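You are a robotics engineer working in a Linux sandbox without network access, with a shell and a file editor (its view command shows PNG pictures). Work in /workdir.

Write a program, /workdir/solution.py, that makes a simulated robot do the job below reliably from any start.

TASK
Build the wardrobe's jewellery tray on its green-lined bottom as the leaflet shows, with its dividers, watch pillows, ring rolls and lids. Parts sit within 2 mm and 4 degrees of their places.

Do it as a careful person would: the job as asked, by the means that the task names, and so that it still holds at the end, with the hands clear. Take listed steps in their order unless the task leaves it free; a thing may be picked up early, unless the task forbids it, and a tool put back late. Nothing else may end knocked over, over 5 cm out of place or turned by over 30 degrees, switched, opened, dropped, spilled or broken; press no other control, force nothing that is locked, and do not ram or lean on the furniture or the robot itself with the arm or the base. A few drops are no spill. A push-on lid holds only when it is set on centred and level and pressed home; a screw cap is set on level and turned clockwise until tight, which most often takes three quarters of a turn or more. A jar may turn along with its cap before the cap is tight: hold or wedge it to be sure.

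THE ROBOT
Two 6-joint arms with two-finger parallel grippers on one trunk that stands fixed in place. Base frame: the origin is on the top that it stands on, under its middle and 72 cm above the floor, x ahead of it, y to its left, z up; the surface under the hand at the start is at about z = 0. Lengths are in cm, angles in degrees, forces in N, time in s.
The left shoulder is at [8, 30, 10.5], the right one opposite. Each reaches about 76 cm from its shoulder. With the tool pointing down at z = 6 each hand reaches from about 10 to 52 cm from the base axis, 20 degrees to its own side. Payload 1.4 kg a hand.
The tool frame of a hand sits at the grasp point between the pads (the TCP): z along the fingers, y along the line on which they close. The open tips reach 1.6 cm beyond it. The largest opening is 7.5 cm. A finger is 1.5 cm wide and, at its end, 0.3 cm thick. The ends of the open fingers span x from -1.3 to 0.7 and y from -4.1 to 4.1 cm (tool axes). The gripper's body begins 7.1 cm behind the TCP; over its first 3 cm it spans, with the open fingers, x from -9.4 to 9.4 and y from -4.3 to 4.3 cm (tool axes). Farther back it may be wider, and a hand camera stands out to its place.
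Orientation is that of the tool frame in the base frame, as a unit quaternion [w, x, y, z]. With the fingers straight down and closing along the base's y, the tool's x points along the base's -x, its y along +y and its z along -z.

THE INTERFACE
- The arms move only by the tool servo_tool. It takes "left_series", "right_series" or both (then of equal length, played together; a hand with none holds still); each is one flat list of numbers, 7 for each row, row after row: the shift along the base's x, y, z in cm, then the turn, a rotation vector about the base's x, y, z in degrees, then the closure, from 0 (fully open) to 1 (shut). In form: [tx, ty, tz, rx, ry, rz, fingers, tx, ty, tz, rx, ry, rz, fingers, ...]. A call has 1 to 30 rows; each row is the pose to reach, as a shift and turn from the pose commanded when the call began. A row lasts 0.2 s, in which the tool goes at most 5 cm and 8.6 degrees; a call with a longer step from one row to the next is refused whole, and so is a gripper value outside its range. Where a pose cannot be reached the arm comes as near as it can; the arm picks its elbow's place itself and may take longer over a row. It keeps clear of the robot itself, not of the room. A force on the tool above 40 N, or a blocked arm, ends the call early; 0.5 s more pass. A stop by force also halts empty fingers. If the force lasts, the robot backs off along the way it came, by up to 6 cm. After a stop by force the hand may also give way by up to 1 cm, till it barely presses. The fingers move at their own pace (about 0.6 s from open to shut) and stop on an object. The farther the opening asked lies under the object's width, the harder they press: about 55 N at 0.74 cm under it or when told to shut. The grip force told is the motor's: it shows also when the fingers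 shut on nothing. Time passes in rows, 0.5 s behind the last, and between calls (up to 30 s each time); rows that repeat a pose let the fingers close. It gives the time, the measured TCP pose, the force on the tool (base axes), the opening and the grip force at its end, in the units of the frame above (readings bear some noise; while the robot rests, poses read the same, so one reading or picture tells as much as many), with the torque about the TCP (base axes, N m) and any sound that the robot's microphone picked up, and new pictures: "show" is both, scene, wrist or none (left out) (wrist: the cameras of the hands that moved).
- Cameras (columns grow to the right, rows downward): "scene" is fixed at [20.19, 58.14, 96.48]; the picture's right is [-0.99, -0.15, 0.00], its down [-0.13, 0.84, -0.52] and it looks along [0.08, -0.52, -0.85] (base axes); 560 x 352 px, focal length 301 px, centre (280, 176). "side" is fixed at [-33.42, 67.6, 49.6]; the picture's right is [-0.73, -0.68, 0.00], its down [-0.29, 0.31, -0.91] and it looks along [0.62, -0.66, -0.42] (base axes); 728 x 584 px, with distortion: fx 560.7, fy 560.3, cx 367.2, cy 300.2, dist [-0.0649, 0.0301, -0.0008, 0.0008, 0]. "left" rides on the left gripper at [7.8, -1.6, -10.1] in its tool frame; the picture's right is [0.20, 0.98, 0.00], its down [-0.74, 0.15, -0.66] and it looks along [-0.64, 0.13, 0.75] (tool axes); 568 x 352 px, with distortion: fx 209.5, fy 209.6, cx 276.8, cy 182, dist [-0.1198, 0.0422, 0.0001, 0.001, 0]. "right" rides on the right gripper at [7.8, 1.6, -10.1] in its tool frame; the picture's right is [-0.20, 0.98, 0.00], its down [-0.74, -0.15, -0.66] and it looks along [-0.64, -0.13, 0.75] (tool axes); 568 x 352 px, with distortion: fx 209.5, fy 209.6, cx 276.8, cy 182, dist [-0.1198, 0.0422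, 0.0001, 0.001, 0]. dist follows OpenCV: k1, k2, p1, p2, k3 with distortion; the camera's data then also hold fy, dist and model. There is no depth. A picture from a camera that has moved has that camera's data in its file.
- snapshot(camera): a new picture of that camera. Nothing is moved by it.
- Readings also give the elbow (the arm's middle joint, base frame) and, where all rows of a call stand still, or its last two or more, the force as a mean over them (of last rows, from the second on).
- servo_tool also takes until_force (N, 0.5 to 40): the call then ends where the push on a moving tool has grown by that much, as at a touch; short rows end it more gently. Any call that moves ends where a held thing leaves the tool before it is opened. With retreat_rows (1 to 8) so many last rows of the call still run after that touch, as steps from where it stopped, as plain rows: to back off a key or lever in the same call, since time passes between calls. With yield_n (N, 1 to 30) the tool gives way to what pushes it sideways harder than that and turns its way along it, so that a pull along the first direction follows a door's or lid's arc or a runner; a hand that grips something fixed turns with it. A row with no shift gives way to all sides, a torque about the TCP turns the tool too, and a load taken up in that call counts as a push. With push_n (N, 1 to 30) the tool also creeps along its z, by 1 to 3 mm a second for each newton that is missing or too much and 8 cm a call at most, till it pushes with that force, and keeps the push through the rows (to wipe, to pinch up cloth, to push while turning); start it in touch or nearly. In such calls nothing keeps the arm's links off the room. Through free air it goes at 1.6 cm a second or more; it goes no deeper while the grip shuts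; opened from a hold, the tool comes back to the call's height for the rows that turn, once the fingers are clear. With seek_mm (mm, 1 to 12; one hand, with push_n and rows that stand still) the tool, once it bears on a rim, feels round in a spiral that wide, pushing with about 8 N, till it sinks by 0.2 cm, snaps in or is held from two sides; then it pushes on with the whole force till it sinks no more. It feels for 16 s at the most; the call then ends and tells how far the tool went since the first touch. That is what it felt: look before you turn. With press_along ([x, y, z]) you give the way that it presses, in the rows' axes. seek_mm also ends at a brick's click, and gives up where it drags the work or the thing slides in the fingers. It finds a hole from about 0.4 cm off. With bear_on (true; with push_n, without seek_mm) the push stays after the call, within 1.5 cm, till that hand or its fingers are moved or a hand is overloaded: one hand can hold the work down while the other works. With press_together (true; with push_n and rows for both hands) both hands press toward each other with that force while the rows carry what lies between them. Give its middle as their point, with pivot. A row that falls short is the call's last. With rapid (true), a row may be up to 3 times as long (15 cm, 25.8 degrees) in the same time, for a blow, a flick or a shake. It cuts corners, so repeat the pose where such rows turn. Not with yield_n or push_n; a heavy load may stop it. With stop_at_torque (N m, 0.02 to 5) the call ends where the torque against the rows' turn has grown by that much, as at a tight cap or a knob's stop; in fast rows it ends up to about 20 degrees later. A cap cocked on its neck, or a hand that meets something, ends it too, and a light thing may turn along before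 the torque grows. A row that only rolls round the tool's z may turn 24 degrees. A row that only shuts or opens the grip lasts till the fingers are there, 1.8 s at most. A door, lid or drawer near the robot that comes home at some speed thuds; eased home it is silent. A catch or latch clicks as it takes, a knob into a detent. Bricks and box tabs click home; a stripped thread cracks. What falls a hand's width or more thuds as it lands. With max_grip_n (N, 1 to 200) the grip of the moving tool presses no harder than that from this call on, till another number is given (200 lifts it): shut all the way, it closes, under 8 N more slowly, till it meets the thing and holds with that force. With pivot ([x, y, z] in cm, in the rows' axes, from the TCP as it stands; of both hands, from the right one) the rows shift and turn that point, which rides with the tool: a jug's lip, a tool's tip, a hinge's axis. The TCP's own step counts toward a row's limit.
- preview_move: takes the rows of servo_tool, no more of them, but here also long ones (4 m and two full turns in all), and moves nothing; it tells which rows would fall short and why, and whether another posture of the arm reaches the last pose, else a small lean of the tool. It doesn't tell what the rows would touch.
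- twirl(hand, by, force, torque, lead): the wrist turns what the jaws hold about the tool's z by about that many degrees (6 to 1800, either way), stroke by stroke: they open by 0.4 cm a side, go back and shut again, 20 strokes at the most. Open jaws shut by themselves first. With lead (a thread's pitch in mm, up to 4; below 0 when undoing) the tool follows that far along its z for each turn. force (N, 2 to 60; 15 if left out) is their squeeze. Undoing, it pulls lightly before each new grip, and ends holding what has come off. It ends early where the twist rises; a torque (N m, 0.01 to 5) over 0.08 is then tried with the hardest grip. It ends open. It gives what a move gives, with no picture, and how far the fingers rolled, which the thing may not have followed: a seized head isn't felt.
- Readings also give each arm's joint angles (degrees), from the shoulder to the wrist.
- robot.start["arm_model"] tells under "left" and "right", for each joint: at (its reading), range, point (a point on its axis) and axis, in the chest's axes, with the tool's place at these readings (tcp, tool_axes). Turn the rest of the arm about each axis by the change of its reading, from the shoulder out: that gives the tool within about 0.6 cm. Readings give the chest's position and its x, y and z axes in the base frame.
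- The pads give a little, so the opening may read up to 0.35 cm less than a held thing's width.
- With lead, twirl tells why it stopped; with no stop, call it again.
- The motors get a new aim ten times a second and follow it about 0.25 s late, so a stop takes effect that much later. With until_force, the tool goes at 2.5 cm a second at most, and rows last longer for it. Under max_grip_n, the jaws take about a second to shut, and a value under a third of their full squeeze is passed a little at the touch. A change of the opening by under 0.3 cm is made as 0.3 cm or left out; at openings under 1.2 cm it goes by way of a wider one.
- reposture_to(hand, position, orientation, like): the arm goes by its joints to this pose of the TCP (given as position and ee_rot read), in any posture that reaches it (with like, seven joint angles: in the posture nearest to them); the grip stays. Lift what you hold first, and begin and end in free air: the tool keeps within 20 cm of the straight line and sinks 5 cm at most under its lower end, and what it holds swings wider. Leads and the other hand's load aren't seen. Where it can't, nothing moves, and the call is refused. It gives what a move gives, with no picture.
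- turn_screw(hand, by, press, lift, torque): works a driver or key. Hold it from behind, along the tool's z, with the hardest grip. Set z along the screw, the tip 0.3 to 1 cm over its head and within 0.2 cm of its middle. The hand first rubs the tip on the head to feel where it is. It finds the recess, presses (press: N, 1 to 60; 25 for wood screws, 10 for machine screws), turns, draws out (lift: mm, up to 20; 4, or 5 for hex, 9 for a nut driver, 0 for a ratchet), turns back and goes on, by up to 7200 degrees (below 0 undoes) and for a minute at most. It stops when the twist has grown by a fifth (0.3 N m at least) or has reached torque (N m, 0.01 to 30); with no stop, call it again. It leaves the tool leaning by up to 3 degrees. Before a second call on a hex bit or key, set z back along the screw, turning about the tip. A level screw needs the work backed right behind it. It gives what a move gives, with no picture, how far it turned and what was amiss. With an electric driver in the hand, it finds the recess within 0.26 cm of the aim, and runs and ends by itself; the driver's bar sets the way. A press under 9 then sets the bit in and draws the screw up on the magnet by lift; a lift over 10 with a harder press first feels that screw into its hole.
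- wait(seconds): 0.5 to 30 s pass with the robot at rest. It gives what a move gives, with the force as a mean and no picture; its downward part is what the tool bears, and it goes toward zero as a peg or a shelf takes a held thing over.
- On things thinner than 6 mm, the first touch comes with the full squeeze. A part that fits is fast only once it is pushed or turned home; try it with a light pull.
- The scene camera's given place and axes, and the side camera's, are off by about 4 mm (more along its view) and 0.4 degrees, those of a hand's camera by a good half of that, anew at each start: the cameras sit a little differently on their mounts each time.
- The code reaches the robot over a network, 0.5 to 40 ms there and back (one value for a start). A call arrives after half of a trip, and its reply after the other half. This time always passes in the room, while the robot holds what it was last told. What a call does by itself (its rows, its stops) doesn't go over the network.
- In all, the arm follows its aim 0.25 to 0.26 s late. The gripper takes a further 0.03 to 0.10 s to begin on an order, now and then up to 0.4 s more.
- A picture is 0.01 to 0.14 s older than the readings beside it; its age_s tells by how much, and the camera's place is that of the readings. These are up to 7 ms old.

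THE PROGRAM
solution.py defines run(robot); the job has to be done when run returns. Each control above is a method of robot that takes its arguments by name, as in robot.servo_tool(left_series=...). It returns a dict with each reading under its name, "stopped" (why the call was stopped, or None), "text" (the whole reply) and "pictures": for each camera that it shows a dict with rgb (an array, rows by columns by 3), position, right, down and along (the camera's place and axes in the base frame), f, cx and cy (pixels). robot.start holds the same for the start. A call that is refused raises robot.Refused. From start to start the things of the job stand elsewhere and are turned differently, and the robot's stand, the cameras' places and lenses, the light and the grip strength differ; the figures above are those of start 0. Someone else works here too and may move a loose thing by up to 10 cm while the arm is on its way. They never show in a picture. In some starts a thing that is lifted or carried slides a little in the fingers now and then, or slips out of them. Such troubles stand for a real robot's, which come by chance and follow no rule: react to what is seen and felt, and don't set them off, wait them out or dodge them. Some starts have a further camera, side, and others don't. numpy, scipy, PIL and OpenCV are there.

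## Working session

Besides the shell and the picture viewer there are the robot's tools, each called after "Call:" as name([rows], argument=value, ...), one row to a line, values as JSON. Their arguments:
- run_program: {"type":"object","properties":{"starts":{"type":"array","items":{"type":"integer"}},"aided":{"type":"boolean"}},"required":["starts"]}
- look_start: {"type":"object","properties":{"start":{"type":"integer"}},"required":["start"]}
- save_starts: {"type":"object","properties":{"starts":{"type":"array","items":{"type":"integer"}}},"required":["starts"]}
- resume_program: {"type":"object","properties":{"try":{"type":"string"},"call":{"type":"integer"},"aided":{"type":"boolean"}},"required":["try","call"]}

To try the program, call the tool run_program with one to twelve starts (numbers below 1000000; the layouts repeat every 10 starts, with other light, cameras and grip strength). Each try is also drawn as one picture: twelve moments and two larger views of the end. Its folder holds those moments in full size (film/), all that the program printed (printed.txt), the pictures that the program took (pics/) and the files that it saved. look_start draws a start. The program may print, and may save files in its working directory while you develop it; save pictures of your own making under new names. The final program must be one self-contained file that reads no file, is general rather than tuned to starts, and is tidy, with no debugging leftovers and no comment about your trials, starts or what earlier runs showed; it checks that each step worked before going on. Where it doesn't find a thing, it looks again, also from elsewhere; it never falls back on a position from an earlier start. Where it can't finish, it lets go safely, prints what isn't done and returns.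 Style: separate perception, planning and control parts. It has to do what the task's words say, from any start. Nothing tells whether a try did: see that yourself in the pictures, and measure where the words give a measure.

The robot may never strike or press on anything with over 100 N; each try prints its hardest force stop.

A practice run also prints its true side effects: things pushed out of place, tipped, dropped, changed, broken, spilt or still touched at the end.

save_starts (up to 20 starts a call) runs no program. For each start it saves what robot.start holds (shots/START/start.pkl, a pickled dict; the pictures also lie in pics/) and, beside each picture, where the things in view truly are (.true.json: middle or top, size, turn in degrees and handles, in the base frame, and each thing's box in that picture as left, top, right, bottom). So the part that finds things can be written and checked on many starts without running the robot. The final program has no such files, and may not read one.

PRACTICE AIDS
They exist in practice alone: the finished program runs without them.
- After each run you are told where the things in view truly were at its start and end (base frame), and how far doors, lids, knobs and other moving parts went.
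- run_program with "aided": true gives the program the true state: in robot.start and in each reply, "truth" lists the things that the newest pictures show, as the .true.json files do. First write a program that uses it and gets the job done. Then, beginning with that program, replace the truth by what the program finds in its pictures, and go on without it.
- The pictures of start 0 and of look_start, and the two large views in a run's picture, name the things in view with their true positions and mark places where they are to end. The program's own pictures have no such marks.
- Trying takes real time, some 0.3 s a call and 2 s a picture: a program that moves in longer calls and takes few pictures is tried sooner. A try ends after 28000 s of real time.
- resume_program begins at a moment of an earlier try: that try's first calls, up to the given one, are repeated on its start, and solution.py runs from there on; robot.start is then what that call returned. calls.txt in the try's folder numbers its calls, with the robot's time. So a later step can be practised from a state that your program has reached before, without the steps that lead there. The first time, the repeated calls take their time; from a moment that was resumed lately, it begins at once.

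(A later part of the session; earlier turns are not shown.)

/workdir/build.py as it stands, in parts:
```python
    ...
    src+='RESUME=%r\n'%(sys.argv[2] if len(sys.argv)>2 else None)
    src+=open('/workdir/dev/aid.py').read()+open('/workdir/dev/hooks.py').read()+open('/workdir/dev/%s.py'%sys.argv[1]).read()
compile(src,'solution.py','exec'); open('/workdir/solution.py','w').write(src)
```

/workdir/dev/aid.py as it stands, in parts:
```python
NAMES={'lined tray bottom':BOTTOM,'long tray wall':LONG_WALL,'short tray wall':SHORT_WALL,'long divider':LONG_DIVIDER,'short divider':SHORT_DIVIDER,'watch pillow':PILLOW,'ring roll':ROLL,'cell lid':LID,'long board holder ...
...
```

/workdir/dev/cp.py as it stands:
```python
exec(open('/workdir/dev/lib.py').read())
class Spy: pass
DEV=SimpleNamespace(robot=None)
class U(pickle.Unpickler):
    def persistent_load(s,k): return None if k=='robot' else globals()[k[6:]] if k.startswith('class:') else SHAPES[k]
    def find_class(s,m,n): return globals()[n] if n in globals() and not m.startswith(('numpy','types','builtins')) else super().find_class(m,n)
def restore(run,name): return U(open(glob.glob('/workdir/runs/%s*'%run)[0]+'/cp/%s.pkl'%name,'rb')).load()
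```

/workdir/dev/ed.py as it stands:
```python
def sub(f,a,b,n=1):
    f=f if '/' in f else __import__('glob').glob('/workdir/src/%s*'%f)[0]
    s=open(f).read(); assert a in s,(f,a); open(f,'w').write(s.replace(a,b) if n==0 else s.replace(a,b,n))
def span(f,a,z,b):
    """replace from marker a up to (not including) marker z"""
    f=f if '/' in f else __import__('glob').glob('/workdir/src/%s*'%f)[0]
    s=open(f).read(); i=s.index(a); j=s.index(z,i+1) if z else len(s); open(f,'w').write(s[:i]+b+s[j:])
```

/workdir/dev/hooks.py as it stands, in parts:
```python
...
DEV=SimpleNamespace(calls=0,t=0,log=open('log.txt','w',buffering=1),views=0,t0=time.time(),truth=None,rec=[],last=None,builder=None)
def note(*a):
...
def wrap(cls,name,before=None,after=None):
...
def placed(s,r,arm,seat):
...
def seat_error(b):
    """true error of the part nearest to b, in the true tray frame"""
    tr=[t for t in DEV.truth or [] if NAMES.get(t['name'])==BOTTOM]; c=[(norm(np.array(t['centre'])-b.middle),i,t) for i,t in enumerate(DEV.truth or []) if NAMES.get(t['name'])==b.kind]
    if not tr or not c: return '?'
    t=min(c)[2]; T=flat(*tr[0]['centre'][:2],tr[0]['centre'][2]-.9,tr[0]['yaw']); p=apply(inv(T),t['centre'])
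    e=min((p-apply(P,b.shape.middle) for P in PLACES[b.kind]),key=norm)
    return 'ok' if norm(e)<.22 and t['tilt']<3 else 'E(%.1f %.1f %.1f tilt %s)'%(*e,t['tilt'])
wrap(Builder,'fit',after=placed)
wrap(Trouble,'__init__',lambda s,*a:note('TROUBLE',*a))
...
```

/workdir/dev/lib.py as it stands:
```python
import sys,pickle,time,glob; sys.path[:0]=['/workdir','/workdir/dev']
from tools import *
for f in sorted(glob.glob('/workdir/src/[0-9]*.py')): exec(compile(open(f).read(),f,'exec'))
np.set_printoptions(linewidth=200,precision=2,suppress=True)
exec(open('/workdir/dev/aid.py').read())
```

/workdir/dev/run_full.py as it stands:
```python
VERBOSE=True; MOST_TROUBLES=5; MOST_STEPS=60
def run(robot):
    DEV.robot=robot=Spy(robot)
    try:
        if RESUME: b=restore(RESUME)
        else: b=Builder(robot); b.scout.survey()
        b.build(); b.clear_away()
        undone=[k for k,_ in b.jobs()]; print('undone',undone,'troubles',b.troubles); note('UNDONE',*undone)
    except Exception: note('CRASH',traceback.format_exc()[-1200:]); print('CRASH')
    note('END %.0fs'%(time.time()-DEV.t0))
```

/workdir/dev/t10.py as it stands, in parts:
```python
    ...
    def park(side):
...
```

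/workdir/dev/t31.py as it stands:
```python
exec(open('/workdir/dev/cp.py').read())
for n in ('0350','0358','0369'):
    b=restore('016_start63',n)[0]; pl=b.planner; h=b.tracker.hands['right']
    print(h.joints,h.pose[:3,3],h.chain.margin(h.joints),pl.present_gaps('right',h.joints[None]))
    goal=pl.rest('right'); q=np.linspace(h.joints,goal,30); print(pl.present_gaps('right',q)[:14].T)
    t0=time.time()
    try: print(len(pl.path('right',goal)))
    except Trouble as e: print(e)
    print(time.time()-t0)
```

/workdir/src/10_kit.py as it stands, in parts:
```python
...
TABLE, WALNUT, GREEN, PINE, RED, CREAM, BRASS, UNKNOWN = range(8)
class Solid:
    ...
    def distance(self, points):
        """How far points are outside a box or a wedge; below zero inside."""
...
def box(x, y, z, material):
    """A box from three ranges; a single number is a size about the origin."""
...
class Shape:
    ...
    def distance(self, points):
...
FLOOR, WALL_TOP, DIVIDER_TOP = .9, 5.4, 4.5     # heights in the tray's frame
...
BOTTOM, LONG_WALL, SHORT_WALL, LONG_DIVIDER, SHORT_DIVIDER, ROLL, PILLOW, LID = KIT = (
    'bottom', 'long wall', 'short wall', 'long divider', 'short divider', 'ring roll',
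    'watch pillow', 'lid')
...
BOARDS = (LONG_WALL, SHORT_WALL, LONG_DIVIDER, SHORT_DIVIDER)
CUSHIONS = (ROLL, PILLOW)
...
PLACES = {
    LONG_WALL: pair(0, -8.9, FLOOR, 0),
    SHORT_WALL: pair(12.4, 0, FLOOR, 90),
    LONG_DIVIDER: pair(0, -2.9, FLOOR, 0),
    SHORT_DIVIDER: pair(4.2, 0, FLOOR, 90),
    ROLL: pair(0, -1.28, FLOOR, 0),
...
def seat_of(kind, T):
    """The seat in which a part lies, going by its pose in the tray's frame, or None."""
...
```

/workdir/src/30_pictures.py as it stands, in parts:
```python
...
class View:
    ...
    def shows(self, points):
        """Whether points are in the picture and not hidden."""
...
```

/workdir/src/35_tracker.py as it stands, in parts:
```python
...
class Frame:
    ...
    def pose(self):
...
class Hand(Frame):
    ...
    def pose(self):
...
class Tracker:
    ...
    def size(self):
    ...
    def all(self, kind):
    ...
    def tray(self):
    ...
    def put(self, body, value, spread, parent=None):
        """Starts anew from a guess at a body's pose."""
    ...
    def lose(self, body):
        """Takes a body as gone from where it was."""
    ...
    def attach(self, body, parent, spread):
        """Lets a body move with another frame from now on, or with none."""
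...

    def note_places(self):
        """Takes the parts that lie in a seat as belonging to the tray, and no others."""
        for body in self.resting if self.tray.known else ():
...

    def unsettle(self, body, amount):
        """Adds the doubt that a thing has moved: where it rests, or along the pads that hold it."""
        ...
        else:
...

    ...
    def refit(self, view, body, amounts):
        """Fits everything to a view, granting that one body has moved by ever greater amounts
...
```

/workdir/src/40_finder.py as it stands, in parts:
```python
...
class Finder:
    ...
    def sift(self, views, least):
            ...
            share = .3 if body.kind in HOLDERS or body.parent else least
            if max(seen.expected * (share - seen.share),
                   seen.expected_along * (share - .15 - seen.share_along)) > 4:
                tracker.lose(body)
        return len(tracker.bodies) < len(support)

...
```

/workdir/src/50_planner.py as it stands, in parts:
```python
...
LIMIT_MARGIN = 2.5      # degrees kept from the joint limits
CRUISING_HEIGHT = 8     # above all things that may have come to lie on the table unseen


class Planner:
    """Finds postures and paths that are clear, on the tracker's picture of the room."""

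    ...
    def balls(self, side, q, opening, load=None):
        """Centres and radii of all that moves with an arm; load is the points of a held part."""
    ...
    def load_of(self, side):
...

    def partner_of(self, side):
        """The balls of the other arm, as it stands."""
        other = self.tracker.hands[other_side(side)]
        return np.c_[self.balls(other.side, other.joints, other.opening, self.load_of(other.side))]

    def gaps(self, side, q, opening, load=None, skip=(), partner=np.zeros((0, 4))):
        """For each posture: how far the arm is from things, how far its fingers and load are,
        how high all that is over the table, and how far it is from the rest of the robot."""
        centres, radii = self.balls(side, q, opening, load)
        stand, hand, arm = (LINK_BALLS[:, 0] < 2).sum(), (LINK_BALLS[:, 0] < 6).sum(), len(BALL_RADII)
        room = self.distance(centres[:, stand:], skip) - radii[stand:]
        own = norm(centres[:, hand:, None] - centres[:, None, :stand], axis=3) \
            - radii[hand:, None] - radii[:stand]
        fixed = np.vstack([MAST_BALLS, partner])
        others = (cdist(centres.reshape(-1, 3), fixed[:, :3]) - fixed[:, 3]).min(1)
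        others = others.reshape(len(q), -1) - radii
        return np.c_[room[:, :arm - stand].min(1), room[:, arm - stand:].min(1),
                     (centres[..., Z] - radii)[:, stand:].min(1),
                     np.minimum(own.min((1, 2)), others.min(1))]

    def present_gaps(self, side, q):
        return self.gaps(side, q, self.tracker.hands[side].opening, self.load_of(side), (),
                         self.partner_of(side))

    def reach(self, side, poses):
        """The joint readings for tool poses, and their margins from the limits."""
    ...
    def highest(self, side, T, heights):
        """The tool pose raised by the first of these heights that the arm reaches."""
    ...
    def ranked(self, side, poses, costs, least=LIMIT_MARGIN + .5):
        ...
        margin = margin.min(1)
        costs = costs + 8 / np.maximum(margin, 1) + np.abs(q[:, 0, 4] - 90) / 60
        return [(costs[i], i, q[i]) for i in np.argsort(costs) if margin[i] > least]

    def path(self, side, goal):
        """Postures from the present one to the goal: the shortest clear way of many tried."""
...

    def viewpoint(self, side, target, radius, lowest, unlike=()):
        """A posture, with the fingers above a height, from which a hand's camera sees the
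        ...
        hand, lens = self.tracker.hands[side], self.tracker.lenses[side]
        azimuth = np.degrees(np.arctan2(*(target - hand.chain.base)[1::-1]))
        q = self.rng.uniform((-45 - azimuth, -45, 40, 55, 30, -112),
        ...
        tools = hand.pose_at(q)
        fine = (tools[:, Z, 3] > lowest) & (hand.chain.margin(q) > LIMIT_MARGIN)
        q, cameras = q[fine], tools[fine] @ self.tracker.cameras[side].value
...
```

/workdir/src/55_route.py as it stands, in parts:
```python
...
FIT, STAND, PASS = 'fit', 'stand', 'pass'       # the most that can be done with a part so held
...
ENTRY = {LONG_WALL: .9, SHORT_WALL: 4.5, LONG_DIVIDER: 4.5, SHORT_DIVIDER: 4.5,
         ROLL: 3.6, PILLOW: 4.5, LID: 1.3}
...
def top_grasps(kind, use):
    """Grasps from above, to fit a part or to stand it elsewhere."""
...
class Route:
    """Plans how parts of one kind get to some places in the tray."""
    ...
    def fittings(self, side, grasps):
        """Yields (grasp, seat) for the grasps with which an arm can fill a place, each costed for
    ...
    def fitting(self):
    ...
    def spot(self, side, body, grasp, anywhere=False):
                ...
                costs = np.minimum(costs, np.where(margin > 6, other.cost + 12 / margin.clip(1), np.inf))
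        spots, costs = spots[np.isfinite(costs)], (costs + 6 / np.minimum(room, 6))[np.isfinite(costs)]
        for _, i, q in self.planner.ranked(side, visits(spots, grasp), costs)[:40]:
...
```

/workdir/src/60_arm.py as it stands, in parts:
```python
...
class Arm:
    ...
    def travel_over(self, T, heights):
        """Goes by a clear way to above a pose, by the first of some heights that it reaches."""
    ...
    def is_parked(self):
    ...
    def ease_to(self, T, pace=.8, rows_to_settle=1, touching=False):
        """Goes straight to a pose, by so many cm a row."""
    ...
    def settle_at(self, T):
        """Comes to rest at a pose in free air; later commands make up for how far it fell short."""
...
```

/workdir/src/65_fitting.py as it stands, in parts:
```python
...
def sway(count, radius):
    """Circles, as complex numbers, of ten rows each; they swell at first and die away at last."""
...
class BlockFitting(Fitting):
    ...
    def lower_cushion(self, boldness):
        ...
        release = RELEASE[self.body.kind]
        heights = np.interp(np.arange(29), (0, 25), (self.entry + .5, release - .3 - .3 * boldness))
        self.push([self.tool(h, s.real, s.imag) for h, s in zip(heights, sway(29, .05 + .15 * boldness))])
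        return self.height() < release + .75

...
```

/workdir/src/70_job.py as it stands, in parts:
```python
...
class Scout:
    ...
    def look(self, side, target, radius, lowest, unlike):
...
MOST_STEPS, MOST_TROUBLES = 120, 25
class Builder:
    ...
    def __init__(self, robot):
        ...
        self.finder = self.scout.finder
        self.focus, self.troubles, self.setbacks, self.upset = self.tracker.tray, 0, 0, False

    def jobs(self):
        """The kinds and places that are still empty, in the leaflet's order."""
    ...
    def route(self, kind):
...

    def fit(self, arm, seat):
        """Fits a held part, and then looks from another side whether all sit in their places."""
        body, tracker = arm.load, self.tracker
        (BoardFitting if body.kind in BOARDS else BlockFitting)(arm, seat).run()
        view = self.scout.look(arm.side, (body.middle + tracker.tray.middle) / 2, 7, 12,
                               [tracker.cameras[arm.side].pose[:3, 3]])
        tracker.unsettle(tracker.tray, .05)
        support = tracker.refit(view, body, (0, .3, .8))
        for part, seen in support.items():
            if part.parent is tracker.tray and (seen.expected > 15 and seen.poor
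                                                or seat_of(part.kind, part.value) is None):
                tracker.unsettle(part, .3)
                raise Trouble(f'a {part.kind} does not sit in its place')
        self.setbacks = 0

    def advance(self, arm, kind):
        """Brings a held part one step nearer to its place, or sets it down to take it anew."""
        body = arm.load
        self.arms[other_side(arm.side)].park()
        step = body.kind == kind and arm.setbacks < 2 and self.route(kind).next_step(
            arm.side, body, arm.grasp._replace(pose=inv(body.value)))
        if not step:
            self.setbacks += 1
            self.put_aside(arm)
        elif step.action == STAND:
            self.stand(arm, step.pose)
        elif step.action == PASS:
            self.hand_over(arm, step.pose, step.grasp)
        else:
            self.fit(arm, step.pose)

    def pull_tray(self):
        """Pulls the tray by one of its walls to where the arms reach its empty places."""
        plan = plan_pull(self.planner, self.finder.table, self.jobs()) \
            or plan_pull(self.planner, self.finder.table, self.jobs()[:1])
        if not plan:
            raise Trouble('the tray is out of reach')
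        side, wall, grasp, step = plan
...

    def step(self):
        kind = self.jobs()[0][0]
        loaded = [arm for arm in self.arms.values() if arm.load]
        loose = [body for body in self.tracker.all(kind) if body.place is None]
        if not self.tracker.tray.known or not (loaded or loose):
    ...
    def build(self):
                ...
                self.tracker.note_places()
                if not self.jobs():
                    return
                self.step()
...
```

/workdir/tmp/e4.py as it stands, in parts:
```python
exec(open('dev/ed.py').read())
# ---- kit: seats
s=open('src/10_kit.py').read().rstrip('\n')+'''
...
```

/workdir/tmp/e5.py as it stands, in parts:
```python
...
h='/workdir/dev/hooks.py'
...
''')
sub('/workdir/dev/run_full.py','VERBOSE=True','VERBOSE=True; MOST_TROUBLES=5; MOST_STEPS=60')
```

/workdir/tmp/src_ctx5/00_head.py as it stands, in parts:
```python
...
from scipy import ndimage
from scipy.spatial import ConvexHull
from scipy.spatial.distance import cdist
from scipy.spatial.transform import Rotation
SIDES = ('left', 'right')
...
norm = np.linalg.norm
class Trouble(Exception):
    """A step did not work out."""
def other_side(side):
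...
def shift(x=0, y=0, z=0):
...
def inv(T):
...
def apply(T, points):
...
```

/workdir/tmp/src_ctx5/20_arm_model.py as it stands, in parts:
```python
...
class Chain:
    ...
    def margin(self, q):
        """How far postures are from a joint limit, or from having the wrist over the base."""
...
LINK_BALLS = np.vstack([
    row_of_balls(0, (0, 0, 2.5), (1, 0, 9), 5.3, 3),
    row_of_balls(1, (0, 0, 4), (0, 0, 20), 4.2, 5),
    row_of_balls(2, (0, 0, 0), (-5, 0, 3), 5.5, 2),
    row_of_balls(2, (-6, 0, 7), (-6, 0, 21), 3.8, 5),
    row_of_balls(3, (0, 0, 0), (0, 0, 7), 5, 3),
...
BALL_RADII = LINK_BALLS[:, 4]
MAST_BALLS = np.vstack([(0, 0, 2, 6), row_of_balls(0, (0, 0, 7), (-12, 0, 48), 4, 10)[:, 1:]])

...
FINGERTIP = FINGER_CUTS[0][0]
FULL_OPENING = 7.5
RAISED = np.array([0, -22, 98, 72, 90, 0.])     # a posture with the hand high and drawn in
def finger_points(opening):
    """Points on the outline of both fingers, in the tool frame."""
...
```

```bash
cd /workdir; cp -r src tmp/src_ctx6; cat > tmp/e.py <<'E'
exec(open('dev/ed.py').read())
sub('00',"from scipy.spatial import ConvexHull\n","from scipy.sparse.csgraph import dijkstra\nfrom scipy.spatial import ConvexHull\n")
sub('20',"MAST_BALLS = np.vstack(","FOOT = box((-6, 7.5), 22.5, (-9, 5.7), UNKNOWN)      # the room kept free round an arm's base\nMAST_BALLS = np.vstack(")
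span('50',"    def partner_of(","    def present_gaps",'''    def partner_of(self, side):
        """The balls of the other arm, as it stands."""
        other = self.tracker.hands[other_side(side)]
        return np.c_[self.balls(other.side, other.joints, other.opening, self.load_of(other.side))]

    def gaps(self, side, q, opening, load=None, skip=(), partner=None):
        """For each posture: how far the arm is from things, how far its fingers and load are,
        how high all that is over the table, and how far it is from where the robot would stop
        it for meeting itself. Unless its balls are given, the other arm is taken as parked."""
        centres, radii = self.balls(side, q, opening, load)
        stand, hand, arm = np.searchsorted(LINK_BALLS[:, 0], (2, 6, 7))
        room = self.distance(centres[:, stand:], skip) - radii[stand:]
        own = norm(centres[:, hand:, None] - centres[:, None, :stand], axis=3) - radii[:stand] - 1
        foot = FOOT.distance(centres[:, hand:] - self.tracker.hands[side].chain.base)
        if partner is None:
            partner = np.c_[self.balls(other_side(side), parked(other_side(side))[0], FULL_OPENING)]
        fixed = np.vstack([MAST_BALLS, partner])
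        others = (cdist(centres.reshape(-1, 3), fixed[:, :3]) - fixed[:, 3] - .5).min(1)
        others = others.reshape(len(q), -1)
        others[:, hand:] = np.min([others[:, hand:], own.min(2), foot], 0)
        return np.c_[room[:, :arm - stand].min(1), room[:, arm - stand:].min(1),
                     (centres[..., Z] - radii)[:, stand:].min(1), (others - radii).min(1)]

''')
span('50',"    def path(","    def viewpoint",'''    def stops(self, side, ends, count=700):
        """The two ends of a way, then random postures between, around and above them."""
        along, up, astray = self.rng.uniform((-.3, -.5, 0), (1.3, 1, 1), (count, 3)).T[..., None]
        q = ends[0] + along.clip(0, 1) * (ends[1] - ends[0])
        q += up.clip(0) * (RAISED - q) * (0, 1, 1, 1, 1, 0)
        q += astray * self.rng.normal(size=q.shape) * (14, 18, 20, 14, 10, 35)
        return np.vstack([ends, q[self.tracker.hands[side].chain.margin(q) > LIMIT_MARGIN]])

    def path(self, side, goal):
        """Postures from the present one to the goal, by a short and clear way."""
        ends = np.array([self.tracker.hands[side].joints, goal])
        at_ends, stops = self.present_gaps(side, ends), self.stops(side, ends)

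        def lack(q):
            """By what share postures miss the gaps wanted, which grow away from the ends."""
            away = np.abs(q[:, None] - ends).max(2, keepdims=True)
            wanted = np.minimum((3, 3, CRUISING_HEIGHT, 3), (at_ends + away / 12).min(1) - .2)
            return ((wanted - self.present_gaps(side, q)) / np.maximum(wanted, .5)).max(1)

        def leg(a, b):
            return np.linspace(stops[a], stops[b], 2 + int(np.abs(stops[b] - stops[a]).max() / 2))

        lack_on = cache(lambda a, b: lack(leg(a, b)).max())
        lacks = lack(stops)
        for tolerance in (.05, .35, .7):
            way = roadmap(stops * (1, 1, 1, .6, .6, .4), lacks < tolerance,
                          lambda a, b: lack_on(a, b) < tolerance)
            if way:
                return np.vstack([leg(a, b)[1:] for a, b in zip(way, way[1:])])
        raise Trouble(f'there is no clear way for the {side} arm')

    def rest(self, side):
        """A posture in which an arm is out of the other's way."""
        q = parked(side)
        return q[np.argmax(np.minimum(self.gaps(side, q, FULL_OPENING).min(1), 4))]

''')
sub('50','''class Planner:''','''def parked(side):
    """Postures in which an arm is turned away from the other, the best first."""
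    return RAISED + np.outer((60, 75, 45, 90), np.eye(6)[0]) * (-1 if side == 'left' else 1)


def roadmap(points, usable, is_clear):
    """The indices of a short way from point 0 to point 1 by clear legs, or None."""
    if is_clear(0, 1):
        return [0, 1]
    index = np.flatnonzero(usable)
    costs = cdist(points[index], points[index]) ** 1.4 + 20
    for _ in range(100):
        way, after = [0], dijkstra(costs, indices=1, return_predecessors=True)[1]
        while after[way[-1]] >= 0:
            way.append(after[way[-1]])
        blocked = [(a, b) for a, b in zip(way, way[1:]) if not is_clear(index[a], index[b])]
        if not blocked:
            way, short = index[way], [0]
            while len(way) > 1:
                way = way[max(i for i in range(1, len(way)) if is_clear(way[0], way[i])):]
                short.append(way[0])
            return short if len(short) > 1 else None
        costs[tuple(np.array(blocked).T[::-1])] = np.inf
    return None


class Planner:''')
E
python tmp/e.py; cat > dev/t32.py <<'E'
exec(open('/workdir/dev/cp.py').read())
old={}; exec(''.join(open(f).read() for f in sorted(glob.glob('/workdir/tmp/src_ctx6/[0-9]*.py'))),old)
rng=np.random.default_rng(0); R=[]
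for run in sys.argv[1:]:
  for f in sorted(glob.glob('/workdir/runs/%s/cp/0*.pkl'%run))[::3]:
    b=restore(run,f[-8:-4])[0]; pl=b.planner; tr=b.tracker
    side=max(SIDES,key=lambda s:np.abs(tr.hands[s].joints-pl.rest(s)).max()); h=tr.hands[side]
    goals=[pl.rest(side),pl.viewpoint(side,tr.tray.middle,7,12)]
    r=b.route(b.jobs()[0][0])
    for g,seat in itertools.islice(r.fittings(side,top_grasps(r.kind,FIT)),1): goals.append(pl.reach(side,pl.highest(side,tr.tray.pose@shift(z=ENTRY[r.kind]+1.3)@seat@g.pose,(2,1)))[0])
    for goal in goals:
        res=[]
        for fn in (Planner.path,old['Planner'].path):
            t0=time.time()
            try: q=fn(pl,side,goal); L=np.abs(np.diff(np.vstack([h.joints,q]),axis=0)).max(1).sum()
            except Exception as e: L=-1; 
            res+=[L,time.time()-t0]
        R.append(res)
        if min(res)<0 or res[1]>2 or res[0]>1.5*res[2]+20: print(run,f[-8:-4],side,np.array(res),h.joints.round(),goal.round())
R=np.array(R); print(len(R),R.mean(0),(R<0).sum(0))
E
python dev/t32.py 016_start63 016_start61 > tmp/o1 2>&1 & python dev/t32.py 016_start60 016_start62 > tmp/o2 2>&1; wait; cat tmp/o1 tmp/o2; python dev/t31.py | grep -vE "^ ?\["
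```

```text
016_start63 0062 left [125.56   5.19 146.19   2.99] [ 10.  59.  32.  83.  61. 102.] [ 73.  61.  22.  88.  86. -20.]
016_start63 0369 right [174.65   2.18  -1.     3.44] [-115.  -12.   59.   79.  126.  -83.] [ 60. -22.  98.  72.  90.   0.]
016_start63 0369 right [-1.    3.17 -1.    3.18] [-115.  -12.   59.   79.  126.  -83.] [ 22.  -9. 120.  65. 120. -66.]
016_start63 0369 right [-1.    4.03 -1.    2.93] [-115.  -12.   59.   79.  126.  -83.] [-40.   7.  97.  77.  89.  46.]
72 [72.37  0.58 70.35  0.25] [2 0 3 0]
64 [77.57  0.4  77.47  0.07] [0 0 0 0]
there is no clear way for the right arm
4.730765342712402
there is no clear way for the right arm
5.076427936553955
98
3.733266830444336
```

```bash
cd /workdir; cat > tmp/e.py <<'E'
exec(open('dev/ed.py').read())
sub('00',"from scipy.sparse.csgraph import dijkstra\n","")
span('50',"def roadmap(","class Planner",'''def along_way(stops):
    """Postures, at most two degrees apart, along a way through some stops."""
    return np.vstack([np.linspace(a, b, 2 + int(np.abs(b - a).max() / 2))[1:]
                      for a, b in zip(stops, stops[1:])])


''')
span('50',"    def stops(","    def rest(",'''    def detours(self, start, goal):
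        """The straight way, and random ways round and above it, the shortest first."""
        ways = [np.array([start, goal])]
        for wildness in np.linspace(.1, 1, 260):
            shares = np.sort(self.rng.uniform(-.1, 1.1, self.rng.integers(1, 4)).clip(0, 1))
            stops = start + np.outer(shares, goal - start)
            stops += self.rng.uniform(0, 1) * (RAISED - stops) * (0, 1, 1, 1, 1, 0)
            stops += wildness * self.rng.normal(size=stops.shape) * STRAY
            ways.append(np.vstack([start, stops, goal]))
        return sorted(ways, key=lambda way: norm(np.diff(way.T).T * (1, 1, 1, .6, .6, .4), axis=1).sum())

    def varied(self, way):
        """A way with some of its stops moved at random, and with more stops if it had few."""
        while len(way) < 6:
            longest = np.abs(np.diff(way, axis=0)).max(1).argmax()
            way = np.insert(way, longest + 1, way[longest:longest + 2].mean(0), 0)
        moved = np.r_[0, self.rng.random(len(way) - 2) < .5, 0]
        return way + np.outer(moved, self.rng.random() * self.rng.normal(size=6) * STRAY)

    def path(self, side, goal):
        """Postures from the present one to the goal: the shortest clear way of many tried. If
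        none is clear, the best of them is varied until it is."""
        hand = self.tracker.hands[side]
        ways = self.detours(hand.joints, goal)
        ends = ways[0][[0, -1]]
        at_ends = self.present_gaps(side, ends)

        def lack(q):
            """By what share postures miss the gaps wanted, which grow away from the ends."""
            away = np.abs(q[:, None] - ends).max(2, keepdims=True)
            wanted = np.minimum((3, 3, CRUISING_HEIGHT, 2.5), (at_ends + away / 12).min(1) - .2)
            missing = ((wanted - self.present_gaps(side, q)) / np.maximum(wanted, .5)).max(1)
            return .8 * missing.max() + .2 * missing.clip(0).mean()

        best, least = ways[0], np.inf
        for trial in range(1500):
            way = ways[trial] if trial < len(ways) else self.varied(best)
            if (hand.chain.margin(way[1:-1]) > LIMIT_MARGIN).all():
                q = along_way(way)
                if lack(q[::4]) < least and (missing := lack(q)) < least:
                    best, least = way, missing
            if least < .04 + (trial > len(ways)) * trial / 3000:
                return along_way(best)
        raise Trouble(f'there is no clear way for the {side} arm')

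''')
sub('50',"CRUISING_HEIGHT = 8 ","STRAY = np.array([12, 10, 12, 12, 6, 35])       # how far the joints stray on a detour\nCRUISING_HEIGHT = 8 ")
sub('50',"        costs = costs + 8 / np.maximum(margin, 1) + np.abs(q[:, 0, 4] - 90) / 60\n","        costs = costs + 8 / np.maximum(margin, 1) + np.abs(q[:, 0, 4] - 90) / 60 \\\n            + np.maximum(0, np.abs(q[:, 0, 0]) - 90) / 8\n")
sub('50',"        fine = (tools[:, Z, 3] > lowest) & (hand.chain.margin(q) > LIMIT_MARGIN)","        fine = (tools[:, Z, 3] > lowest) & (hand.chain.margin(q) > LIMIT_MARGIN) & (np.abs(q[:, 0]) < 95)")
sub('50',"azimuth = np.degrees(np.arctan2(*(target - hand.chain.base)[1::-1]))","azimuth = np.degrees(np.arctan2(*(target - hand.chain.base)[1::-1])).clip(-100, 100)")
E
python tmp/e.py; python dev/t32.py 016_start63 016_start61 > tmp/o1 2>&1 & python dev/t31.py | grep -vE "^ ?\["; wait; cat tmp/o1
```

```text
135
6.649874210357666
159
7.224559783935547
235
16.87753701210022
016_start63 0062 left [269.69   7.77 146.19   3.36] [ 10.  59.  32.  83.  61. 102.] [ 73.  61.  22.  88.  86. -20.]
016_start63 0369 right [174.65   4.02 228.81   3.36] [-115.  -12.   59.   79.  126.  -83.] [ 60. -22.  98.  72.  90.   0.]
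016_start63 0369 right [755.19  23.04  -1.     3.59] [-115.  -12.   59.   79.  126.  -83.] [ 22.  -9. 120.  65. 120. -66.]
016_start63 0369 right [273.64   7.88 154.21   3.39] [-115.  -12.   59.   79.  126.  -83.] [-40.   7.  97.  77.  89.  46.]
72 [88.81  0.66 75.7   0.29] [0 0 1 0]
```

```bash
cd /workdir; cat > tmp/e.py <<'E'
exec(open('dev/ed.py').read())
sub('50',"""                q = along_way(way)
                if lack(q[::4]) < least and (missing := lack(q)) < least:
                    best, least = way, missing
            if least < .04 + (trial > len(ways)) * trial / 3000:
                return along_way(best)
""","""                q = along_way(way)
                if lack(q[::4]) + len(q) / 400 < least and (cost := lack(q) + len(q) / 400) < least:
                    best, least = q, cost
                    kept = way
            if least - len(best) / 400 < .04 + (trial > len(ways)) * trial / 2500:
                return best
""")
sub('50',"        best, least = ways[0], np.inf\n","        best, kept, least = [], ways[0], np.inf\n")
sub('50',"self.varied(best)","self.varied(kept)")
sub('50',"                    best, least = q, cost\n                    kept = way\n","                    best, kept, least = q, way, cost\n")
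E
python tmp/e.py; python dev/t32.py 016_start63 016_start61 > tmp/o1 2>&1 & python dev/t31.py | grep -vE "^ ?\["; wait; cat tmp/o1
```

```text
135
6.743792295455933
145
6.239953517913818
90
11.206584215164185
016_start63 0062 left [159.41   6.6  147.87   2.91] [ 10.  59.  32.  83.  61. 102.] [ 73.  61.  22.  88.  86. -20.]
016_start63 0369 right [174.65   4.   228.81   3.37] [-115.  -12.   59.   79.  126.  -83.] [ 60. -22.  98.  72.  90.   0.]
016_start63 0369 right [170.96  16.24  -1.     3.27] [-115.  -12.   59.   79.  126.  -83.] [ 22.  -9. 120.  65. 120. -66.]
016_start63 0369 right [165.17   5.28  -1.     3.24] [-115.  -12.   59.   79.  126.  -83.] [-40.   7.  97.  77.  89.  46.]
72 [77.66  0.51 73.57  0.27] [0 0 2 0]
```

```bash
cd /workdir; cat > tmp/e.py <<'E'
exec(open('dev/ed.py').read())
sub('55',"(costs + 6 / np.minimum(room, 6))[np.isfinite(costs)]","costs[np.isfinite(costs)]")
sub('55',"""        spots, costs = spots[np.isfinite(costs)], costs[np.isfinite(costs)]
""","""        costs += 6 / np.minimum(room, 6) + np.maximum(0, 15 - spots[:, X, 3]) / 4
        spots, costs = spots[np.isfinite(costs)], costs[np.isfinite(costs)]
""")
span('35',"    def note_places(","    def unsettle",'''    def seat_of(self, body):
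        """The seat in which a resting body lies, or None."""
        if self.tray.known and body.kind in PLACES:
            return seat_of(body.kind, inv(self.tray.pose) @ body.pose)
        return None

    def note_places(self):
        """Takes the parts that lie in a seat as belonging to the tray, and no others."""
        for body in self.resting:
            if self.tray.known and body.kind in PLACES:
                body.place = self.seat_of(body)
                self.attach(body, None if body.place is None else self.tray, np.zeros(6))

''')
sub('40',"""        shows. Tells whether there were any.\"\"\"""","""        shows. Tells whether there were any. A cushion's edges do not show in its cell.\"\"\"""")
sub('40',"""            if max(seen.expected * (share - seen.share),
                   seen.expected_along * (share - .15 - seen.share_along)) > 4:
                tracker.lose(body)""","""            missing = max(seen.expected * (share - seen.share),
                          seen.expected_along * (share - .15 - seen.share_along))
            if missing > 4 and (body.kind not in CUSHIONS or tracker.seat_of(body) is None):
                tracker.lose(body)""")
sub('65',"(self.entry + .5, release - .3 - .3 * boldness))","(self.entry + .5, release - .9 - .4 * boldness))")
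sub('65',"sway(29, .05 + .15 * boldness))])\n        return self.height() < release + .75","sway(29, .1 + .17 * boldness))])\n        return self.height() < release + .5 + .15 * boldness")
open('src/65_fitting.py','a').write('''

def press_home(arm, body, grasp):
    """Presses on a cushion in its cell with the shut fingers, which are set as for a grasp. Tells
    whether they find its top where it belongs."""
    tracker, tool = arm.tracker, body.place @ grasp.pose
    tool[Z, 3] += FLOOR + body.shape.size[Z] - apply(tool, finger_points(0))[:, Z].min()

    def height():
        tracker.refit(arm.view(), tracker.tray, (.03, .3))
        return (inv(tracker.tray.pose) @ arm.hand.pose - tool)[Z, 3]

    arm.opening = 0
    arm.travel_over(tracker.tray.pose @ shift(z=2.8) @ tool, (2, 1))
    height()
    arm.settle_at(tracker.tray.pose @ shift(z=2.8) @ tool)
    height()
    for beyond in (1.2, 2.2, 3.2):
        arm.ease_to(tracker.tray.pose @ shift(z=-beyond) @ tool, .3, 4, touching=True)
        if (found := height()) < .35:
            break
    arm.ease_to(tracker.tray.pose @ shift(z=3) @ tool)
    return abs(found) < .7
''')
span('70',"    def fit(","    def advance",'''    def fit(self, arm, seat):
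        body = arm.load
        (BoardFitting if body.kind in BOARDS else BlockFitting)(arm, seat).run()
        if body.kind not in CUSHIONS:
            self.inspect(arm, body)
        self.setbacks = 0

    def inspect(self, arm, body):
        """Looks from another side whether a part, and all the others, sit in their places."""
        tracker = self.tracker
        view = self.scout.look(arm.side, (body.middle + tracker.tray.middle) / 2, 7, 12,
                               [tracker.cameras[arm.side].pose[:3, 3]])
        tracker.unsettle(tracker.tray, .05)
        for part, seen in tracker.refit(view, body, (0, .3, .8)).items():
            unseen = seen.expected > 15 and (seen.poor if part is body else seen.share < .15)
            if part.parent is tracker.tray and part.kind not in CUSHIONS \\
                    and (unseen or tracker.seat_of(part) is None):
                tracker.unsettle(part, .3)
                raise Trouble(f'a {part.kind} does not sit in its place')

    def press(self, body):
        """Presses a cushion home, by the arm that is at hand if it can."""
        route = Route(self.planner, None, body.kind, [body.place])
        options = [(grasp.cost + 3 * arm.is_parked(), side, grasp) for side, arm in self.arms.items()
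                   for grasp in route.fitting[side][:1]]
        if options:
            _, side, grasp = min(options, key=lambda option: option[0])
            seat = next(route.fittings(side, [grasp]))[1]
            self.tracker.put(body, seat, [.03] * 3 + [.3] * 3, self.tracker.tray)
            self.arms[other_side(side)].park()
            body.place, self.focus = seat, body
            if not press_home(self.arms[side], body, grasp):
                self.tracker.lose(body)
                raise Trouble(f'a {body.kind} does not lie in its cell')
        self.pressed.add(body)

''')
sub('70',"""    def step(self):
        kind = self.jobs()[0][0]
        loaded = [arm for arm in self.arms.values() if arm.load]
""","""    def unpressed(self):
        cushions = [body for body in self.tracker.bodies
                    if body.kind in CUSHIONS and body.place is not None]
        self.pressed &= set(cushions)
        return [body for body in cushions if body not in self.pressed]

    def step(self):
        loaded = [arm for arm in self.arms.values() if arm.load]
        if self.unpressed() and not loaded:
            return self.press(self.unpressed()[0])
        kind = self.jobs()[0][0]
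""")
sub('70',"                if not self.jobs():\n","                if not self.jobs() and not self.unpressed():\n")
sub('70',"        self.focus, self.troubles, self.setbacks, self.upset = self.tracker.tray, 0, 0, False\n","        self.focus, self.pressed = self.tracker.tray, set()\n        self.troubles, self.setbacks, self.upset = 0, 0, False\n")
sub('dev/hooks.py',"wrap(Builder,'fit',after=placed)","""wrap(Builder,'inspect',after=lambda s,r,arm,body:placed(s,r,arm,body.value))
wrap(Builder,'press',lambda s,b:note('PRESS',b.kind),lambda s,r,b:placed(s,r,None,b.value))
_src=open(__file__).read() if '__file__' in globals() else None
wrap(Arm,'ease_to',after=lambda s,r,T,*a,**k:note('  press',(inv(s.tracker.tray.pose)@s.hand.pose)[2,3]-FINGERTIP) if s.opening==0 and not s.load and k.get('touching') else 0)""")
sub('dev/hooks.py',"_src=open(__file__).read() if '__file__' in globals() else None\n","")
sub('dev/hooks.py',"for t in DEV.truth or [] if NAMES.get(t['name'])==BOTTOM]; c=","for t in DEV.truth or [] if NAMES.get(t['name'])==BOTTOM]; c=")
sub('dev/run_full.py',"MOST_TROUBLES=5; MOST_STEPS=60","MOST_TROUBLES=6; MOST_STEPS=70")
E
python tmp/e.py; python build.py run_full; python dev/t10.py 2>&1 | tail -5; sed -n 1,20p dev/t10.py
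```

```text
exec(open('/workdir/dev/lib.py').read())
def mock(tr,table,bare,label):
    pl=Planner(tr); t0=time.time(); out=[]
    for side in SIDES: tr.hands[side].joints=pl.rest(side)
    def go(side,T):
        q,m=pl.reach(side,T); h=tr.hands[side]; assert m>-.8,m; path=pl.path(side,q); h.joints=q
    def park(side):
        q=pl.rest(side); pl.path(side,q); tr.hands[side].joints=q
    def jobs(): return [(k,p) for k,ps in PLACES.items() for p in ps if not any(b.place is not None and norm((b.place-p)[:3,3])<.1 for b in tr.all(k))]
    def tag(side,g): return '%s%d'%(side[0].upper(),np.degrees(np.arccos(min(1,abs(g.pose[2,2 if g.use!=PASS else 1])))).round())
    held=None
    for it in range(70):
        if not jobs(): break
        kind=jobs()[0][0]; R=Route(pl,bare,kind,[p for k,p in jobs() if k==kind])
        try:
            if held:
                side,body,g=held; h=tr.hands[side]; park(other_side(side)); st=R.next_step(side,body,g)
                if not st: out.append('NOSTEP'); break
                if st.action==FIT:
                    go(side,pl.highest(side,tr.tray.pose@shift(z=ENTRY[kind]+1.3)@st.pose@g.pose,(2,1))); body.parent=tr.tray; body.value=body.place=st.pose; held=None
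```

```bash
cd /workdir; sed -n 20,60p dev/t10.py
```

```text
                    go(side,pl.highest(side,tr.tray.pose@shift(z=ENTRY[kind]+1.3)@st.pose@g.pose,(2,1))); body.parent=tr.tray; body.value=body.place=st.pose; held=None
                    h.joints=pl.reach(side,pl.first_reached(side,[body.pose@shift(z=RELEASE.get(kind,0))@g.pose@shift(z=-4*k) for k in (1,.8,.6,.4,0)]))[0]; h.opening=g.width+1
                elif st.action==STAND:
                    go(side,pl.highest(side,st.pose@g.pose,(5,3.5,2.2))); body.parent=None; body.value=st.pose; held=None; out[-1]+='>(%d,%d,%d)'%(*st.pose[:2,3],heading(st.pose))
                    h.joints=pl.reach(side,body.pose@g.pose@shift(z=-g.depth))[0]; h.opening=g.opening
                else:
                    go(side,st.pose@g.pose); h.opening=g.opening; o=other_side(side); h2=tr.hands[o]; h2.opening=st.grasp.opening; go(o,st.pose@st.grasp.pose@shift(z=-5))
                    h2.joints=pl.reach(o,st.pose@st.grasp.pose)[0]; body.parent=h2; body.value=inv(st.grasp.pose); h.joints=pl.reach(side,st.pose@g.pose@shift(z=-5))[0]; held=o,body,st.grasp; out[-1]+='>H'+tag(o,st.grasp)
            elif not R.is_open():
                p=plan_pull(pl,table,jobs()) or plan_pull(pl,table,jobs()[:1])
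                if not p: out.append('NOPULL '+kind); break
                tr.tray.value=pose(p[3])@tr.tray.value; out.append('PULL%s%s'%(p[0][0].upper(),p[3][:2]))
            else:
                p=R.pick([b for b in tr.all(kind) if b.place is None])
                if not p: out.append('NO '+kind); break
                side,body,g=p; h=tr.hands[side]; park(other_side(side)); h.opening=g.opening; T=body.pose@g.pose
                go(side,pl.highest(side,T@shift(z=-g.depth),(5,3.5,2,1))); h.joints=pl.reach(side,pl.highest(side,T,(7,6,5,3.5,2.2)))[0]
                out.append('%s:%s'%(short(kind),tag(side,g))); g=squared(g); body.parent=h; body.value=inv(g.pose); h.opening=g.width; held=side,body,g
        except Trouble as e: out.append(str(e)); break
    print(label,'%.0fs'%(time.time()-t0),'OK' if not jobs() else 'FAIL',*out,flush=True)
def surveyed(s):
    import os
    f='/workdir/tmp/table%d.pkl'%s
    if not os.path.exists(f):
        tr,pl,shots,things=survey_data(40+s); views=[]
        for c,p,r in shots: tr.follow(r); views.append(tr.view(c,p))
        pickle.dump(find_table(views),open(f,'wb'))
    return pickle.load(open(f,'rb'))
if __name__=='__main__':
  for s in map(int,sys.argv[1:]):
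    st=load(s); tr=Tracker(st); aided_bodies(tr,with_leaflet(truth(s)+truth(s+10)))
    mock(tr,*surveyed(s),s)
```

```bash
cd /workdir; ls tmp/table*; (python dev/t10.py 0 1 2 3 4 > tmp/o1 2>&1 &  python dev/t10.py 5 6 7 8 9 > tmp/o2 2>&1; wait); cat tmp/o1 tmp/o2 | cut -c1-400
```

```text
tmp/table0.pkl
tmp/table1.pkl
tmp/table2.pkl
tmp/table3.pkl
tmp/table4.pkl
tmp/table5.pkl
tmp/table6.pkl
tmp/table7.pkl
tmp/table8.pkl
tmp/table9.pkl
0 6s OK lwa:L0 lwa:L0 swa:R0 swa:R0>(16,-50,-76) swa:R10 ldi:L0 ldi:L0 sdi:R0 sdi:R0 rro:R0 rro:R0 wpi:L10 wpi:L20 lli:R0 lli:R0
1 8s OK lwa:R0 lwa:R10 swa:R0 swa:R10 ldi:L0 ldi:R20 sdi:R0 sdi:R0 rro:R0 rro:R0 wpi:L16>(22,38,3) wpi:L0 wpi:L25>(12,-10,93) wpi:R10 lli:R0 lli:R0
2 6s OK lwa:L0 lwa:L0>(14,56,-70) lwa:L0 swa:R0 swa:L0 ldi:L0 ldi:L0 sdi:R10 sdi:L10 rro:L0 rro:R20 wpi:L0 wpi:L21>(16,59,-167) wpi:L0 lli:L0 lli:L30
3 6s OK lwa:R0 lwa:L30 swa:R0 swa:R0 ldi:R0 ldi:R0 sdi:R0 sdi:R0 rro:R0 rro:R10 wpi:R0 wpi:R40 lli:R0 lli:R0
4 6s OK lwa:L0 lwa:L0 swa:L0 PULLL[-7.  0.] swa:L30 ldi:L0 ldi:L0 sdi:L0 sdi:L10 rro:L30 rro:R0>(14,-11,13) rro:L0 wpi:L0 wpi:R20>(14,12,4) wpi:L10 lli:L0 lli:L30
5 7s OK lwa:L0 lwa:L0 swa:L10 swa:L10 ldi:L0 ldi:L0 sdi:L10 sdi:L20 rro:R10>(16,0,-92) rro:L0 rro:R30>(17,0,152) rro:L0 wpi:L0 wpi:L30 lli:L10 lli:R0>(17,0,-14) lli:L0
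6 10s OK lwa:L0 lwa:L0>HR0>(45,-16,103) lwa:L30 swa:L0 swa:L0 ldi:L0 ldi:L0 sdi:L0 sdi:L0 rro:R0>(14,7,-6) rro:L0 rro:R8>(14,12,4) rro:L0 wpi:L10 wpi:L10 lli:L0 lli:L0
7 7s OK lwa:L0 lwa:L0>(13,55,108) lwa:L0 swa:L0 PULLL[-2.5 -1.5] swa:R0>(12,-4,28) swa:L20 ldi:L0 ldi:L0 sdi:L0 sdi:L10 rro:L0 rro:R0>(15,-2,-79) rro:L0 wpi:L10 wpi:L30>(14,-4,-150) wpi:L10 lli:L0 lli:L30
8 9s OK lwa:L0 lwa:L8>(4,10,163) lwa:L0 swa:L0 swa:L0 ldi:L0 ldi:L0 sdi:L0 sdi:L0 rro:R30 rro:R0>(12,0,102) rro:L0 wpi:L10 wpi:L34>(43,43,-82) wpi:L0 lli:L0 lli:R30
9 9s OK lwa:L0>(41,41,103) lwa:L0 PULLL[ 0.5 -1.5] lwa:L0>(41,41,103) lwa:L20 swa:L0 swa:L0 ldi:L0 ldi:L0 sdi:L10 sdi:L20 rro:R30 rro:R0>(10,0,-102) rro:L0 wpi:L0 wpi:L10 lli:L0 lli:R20
```

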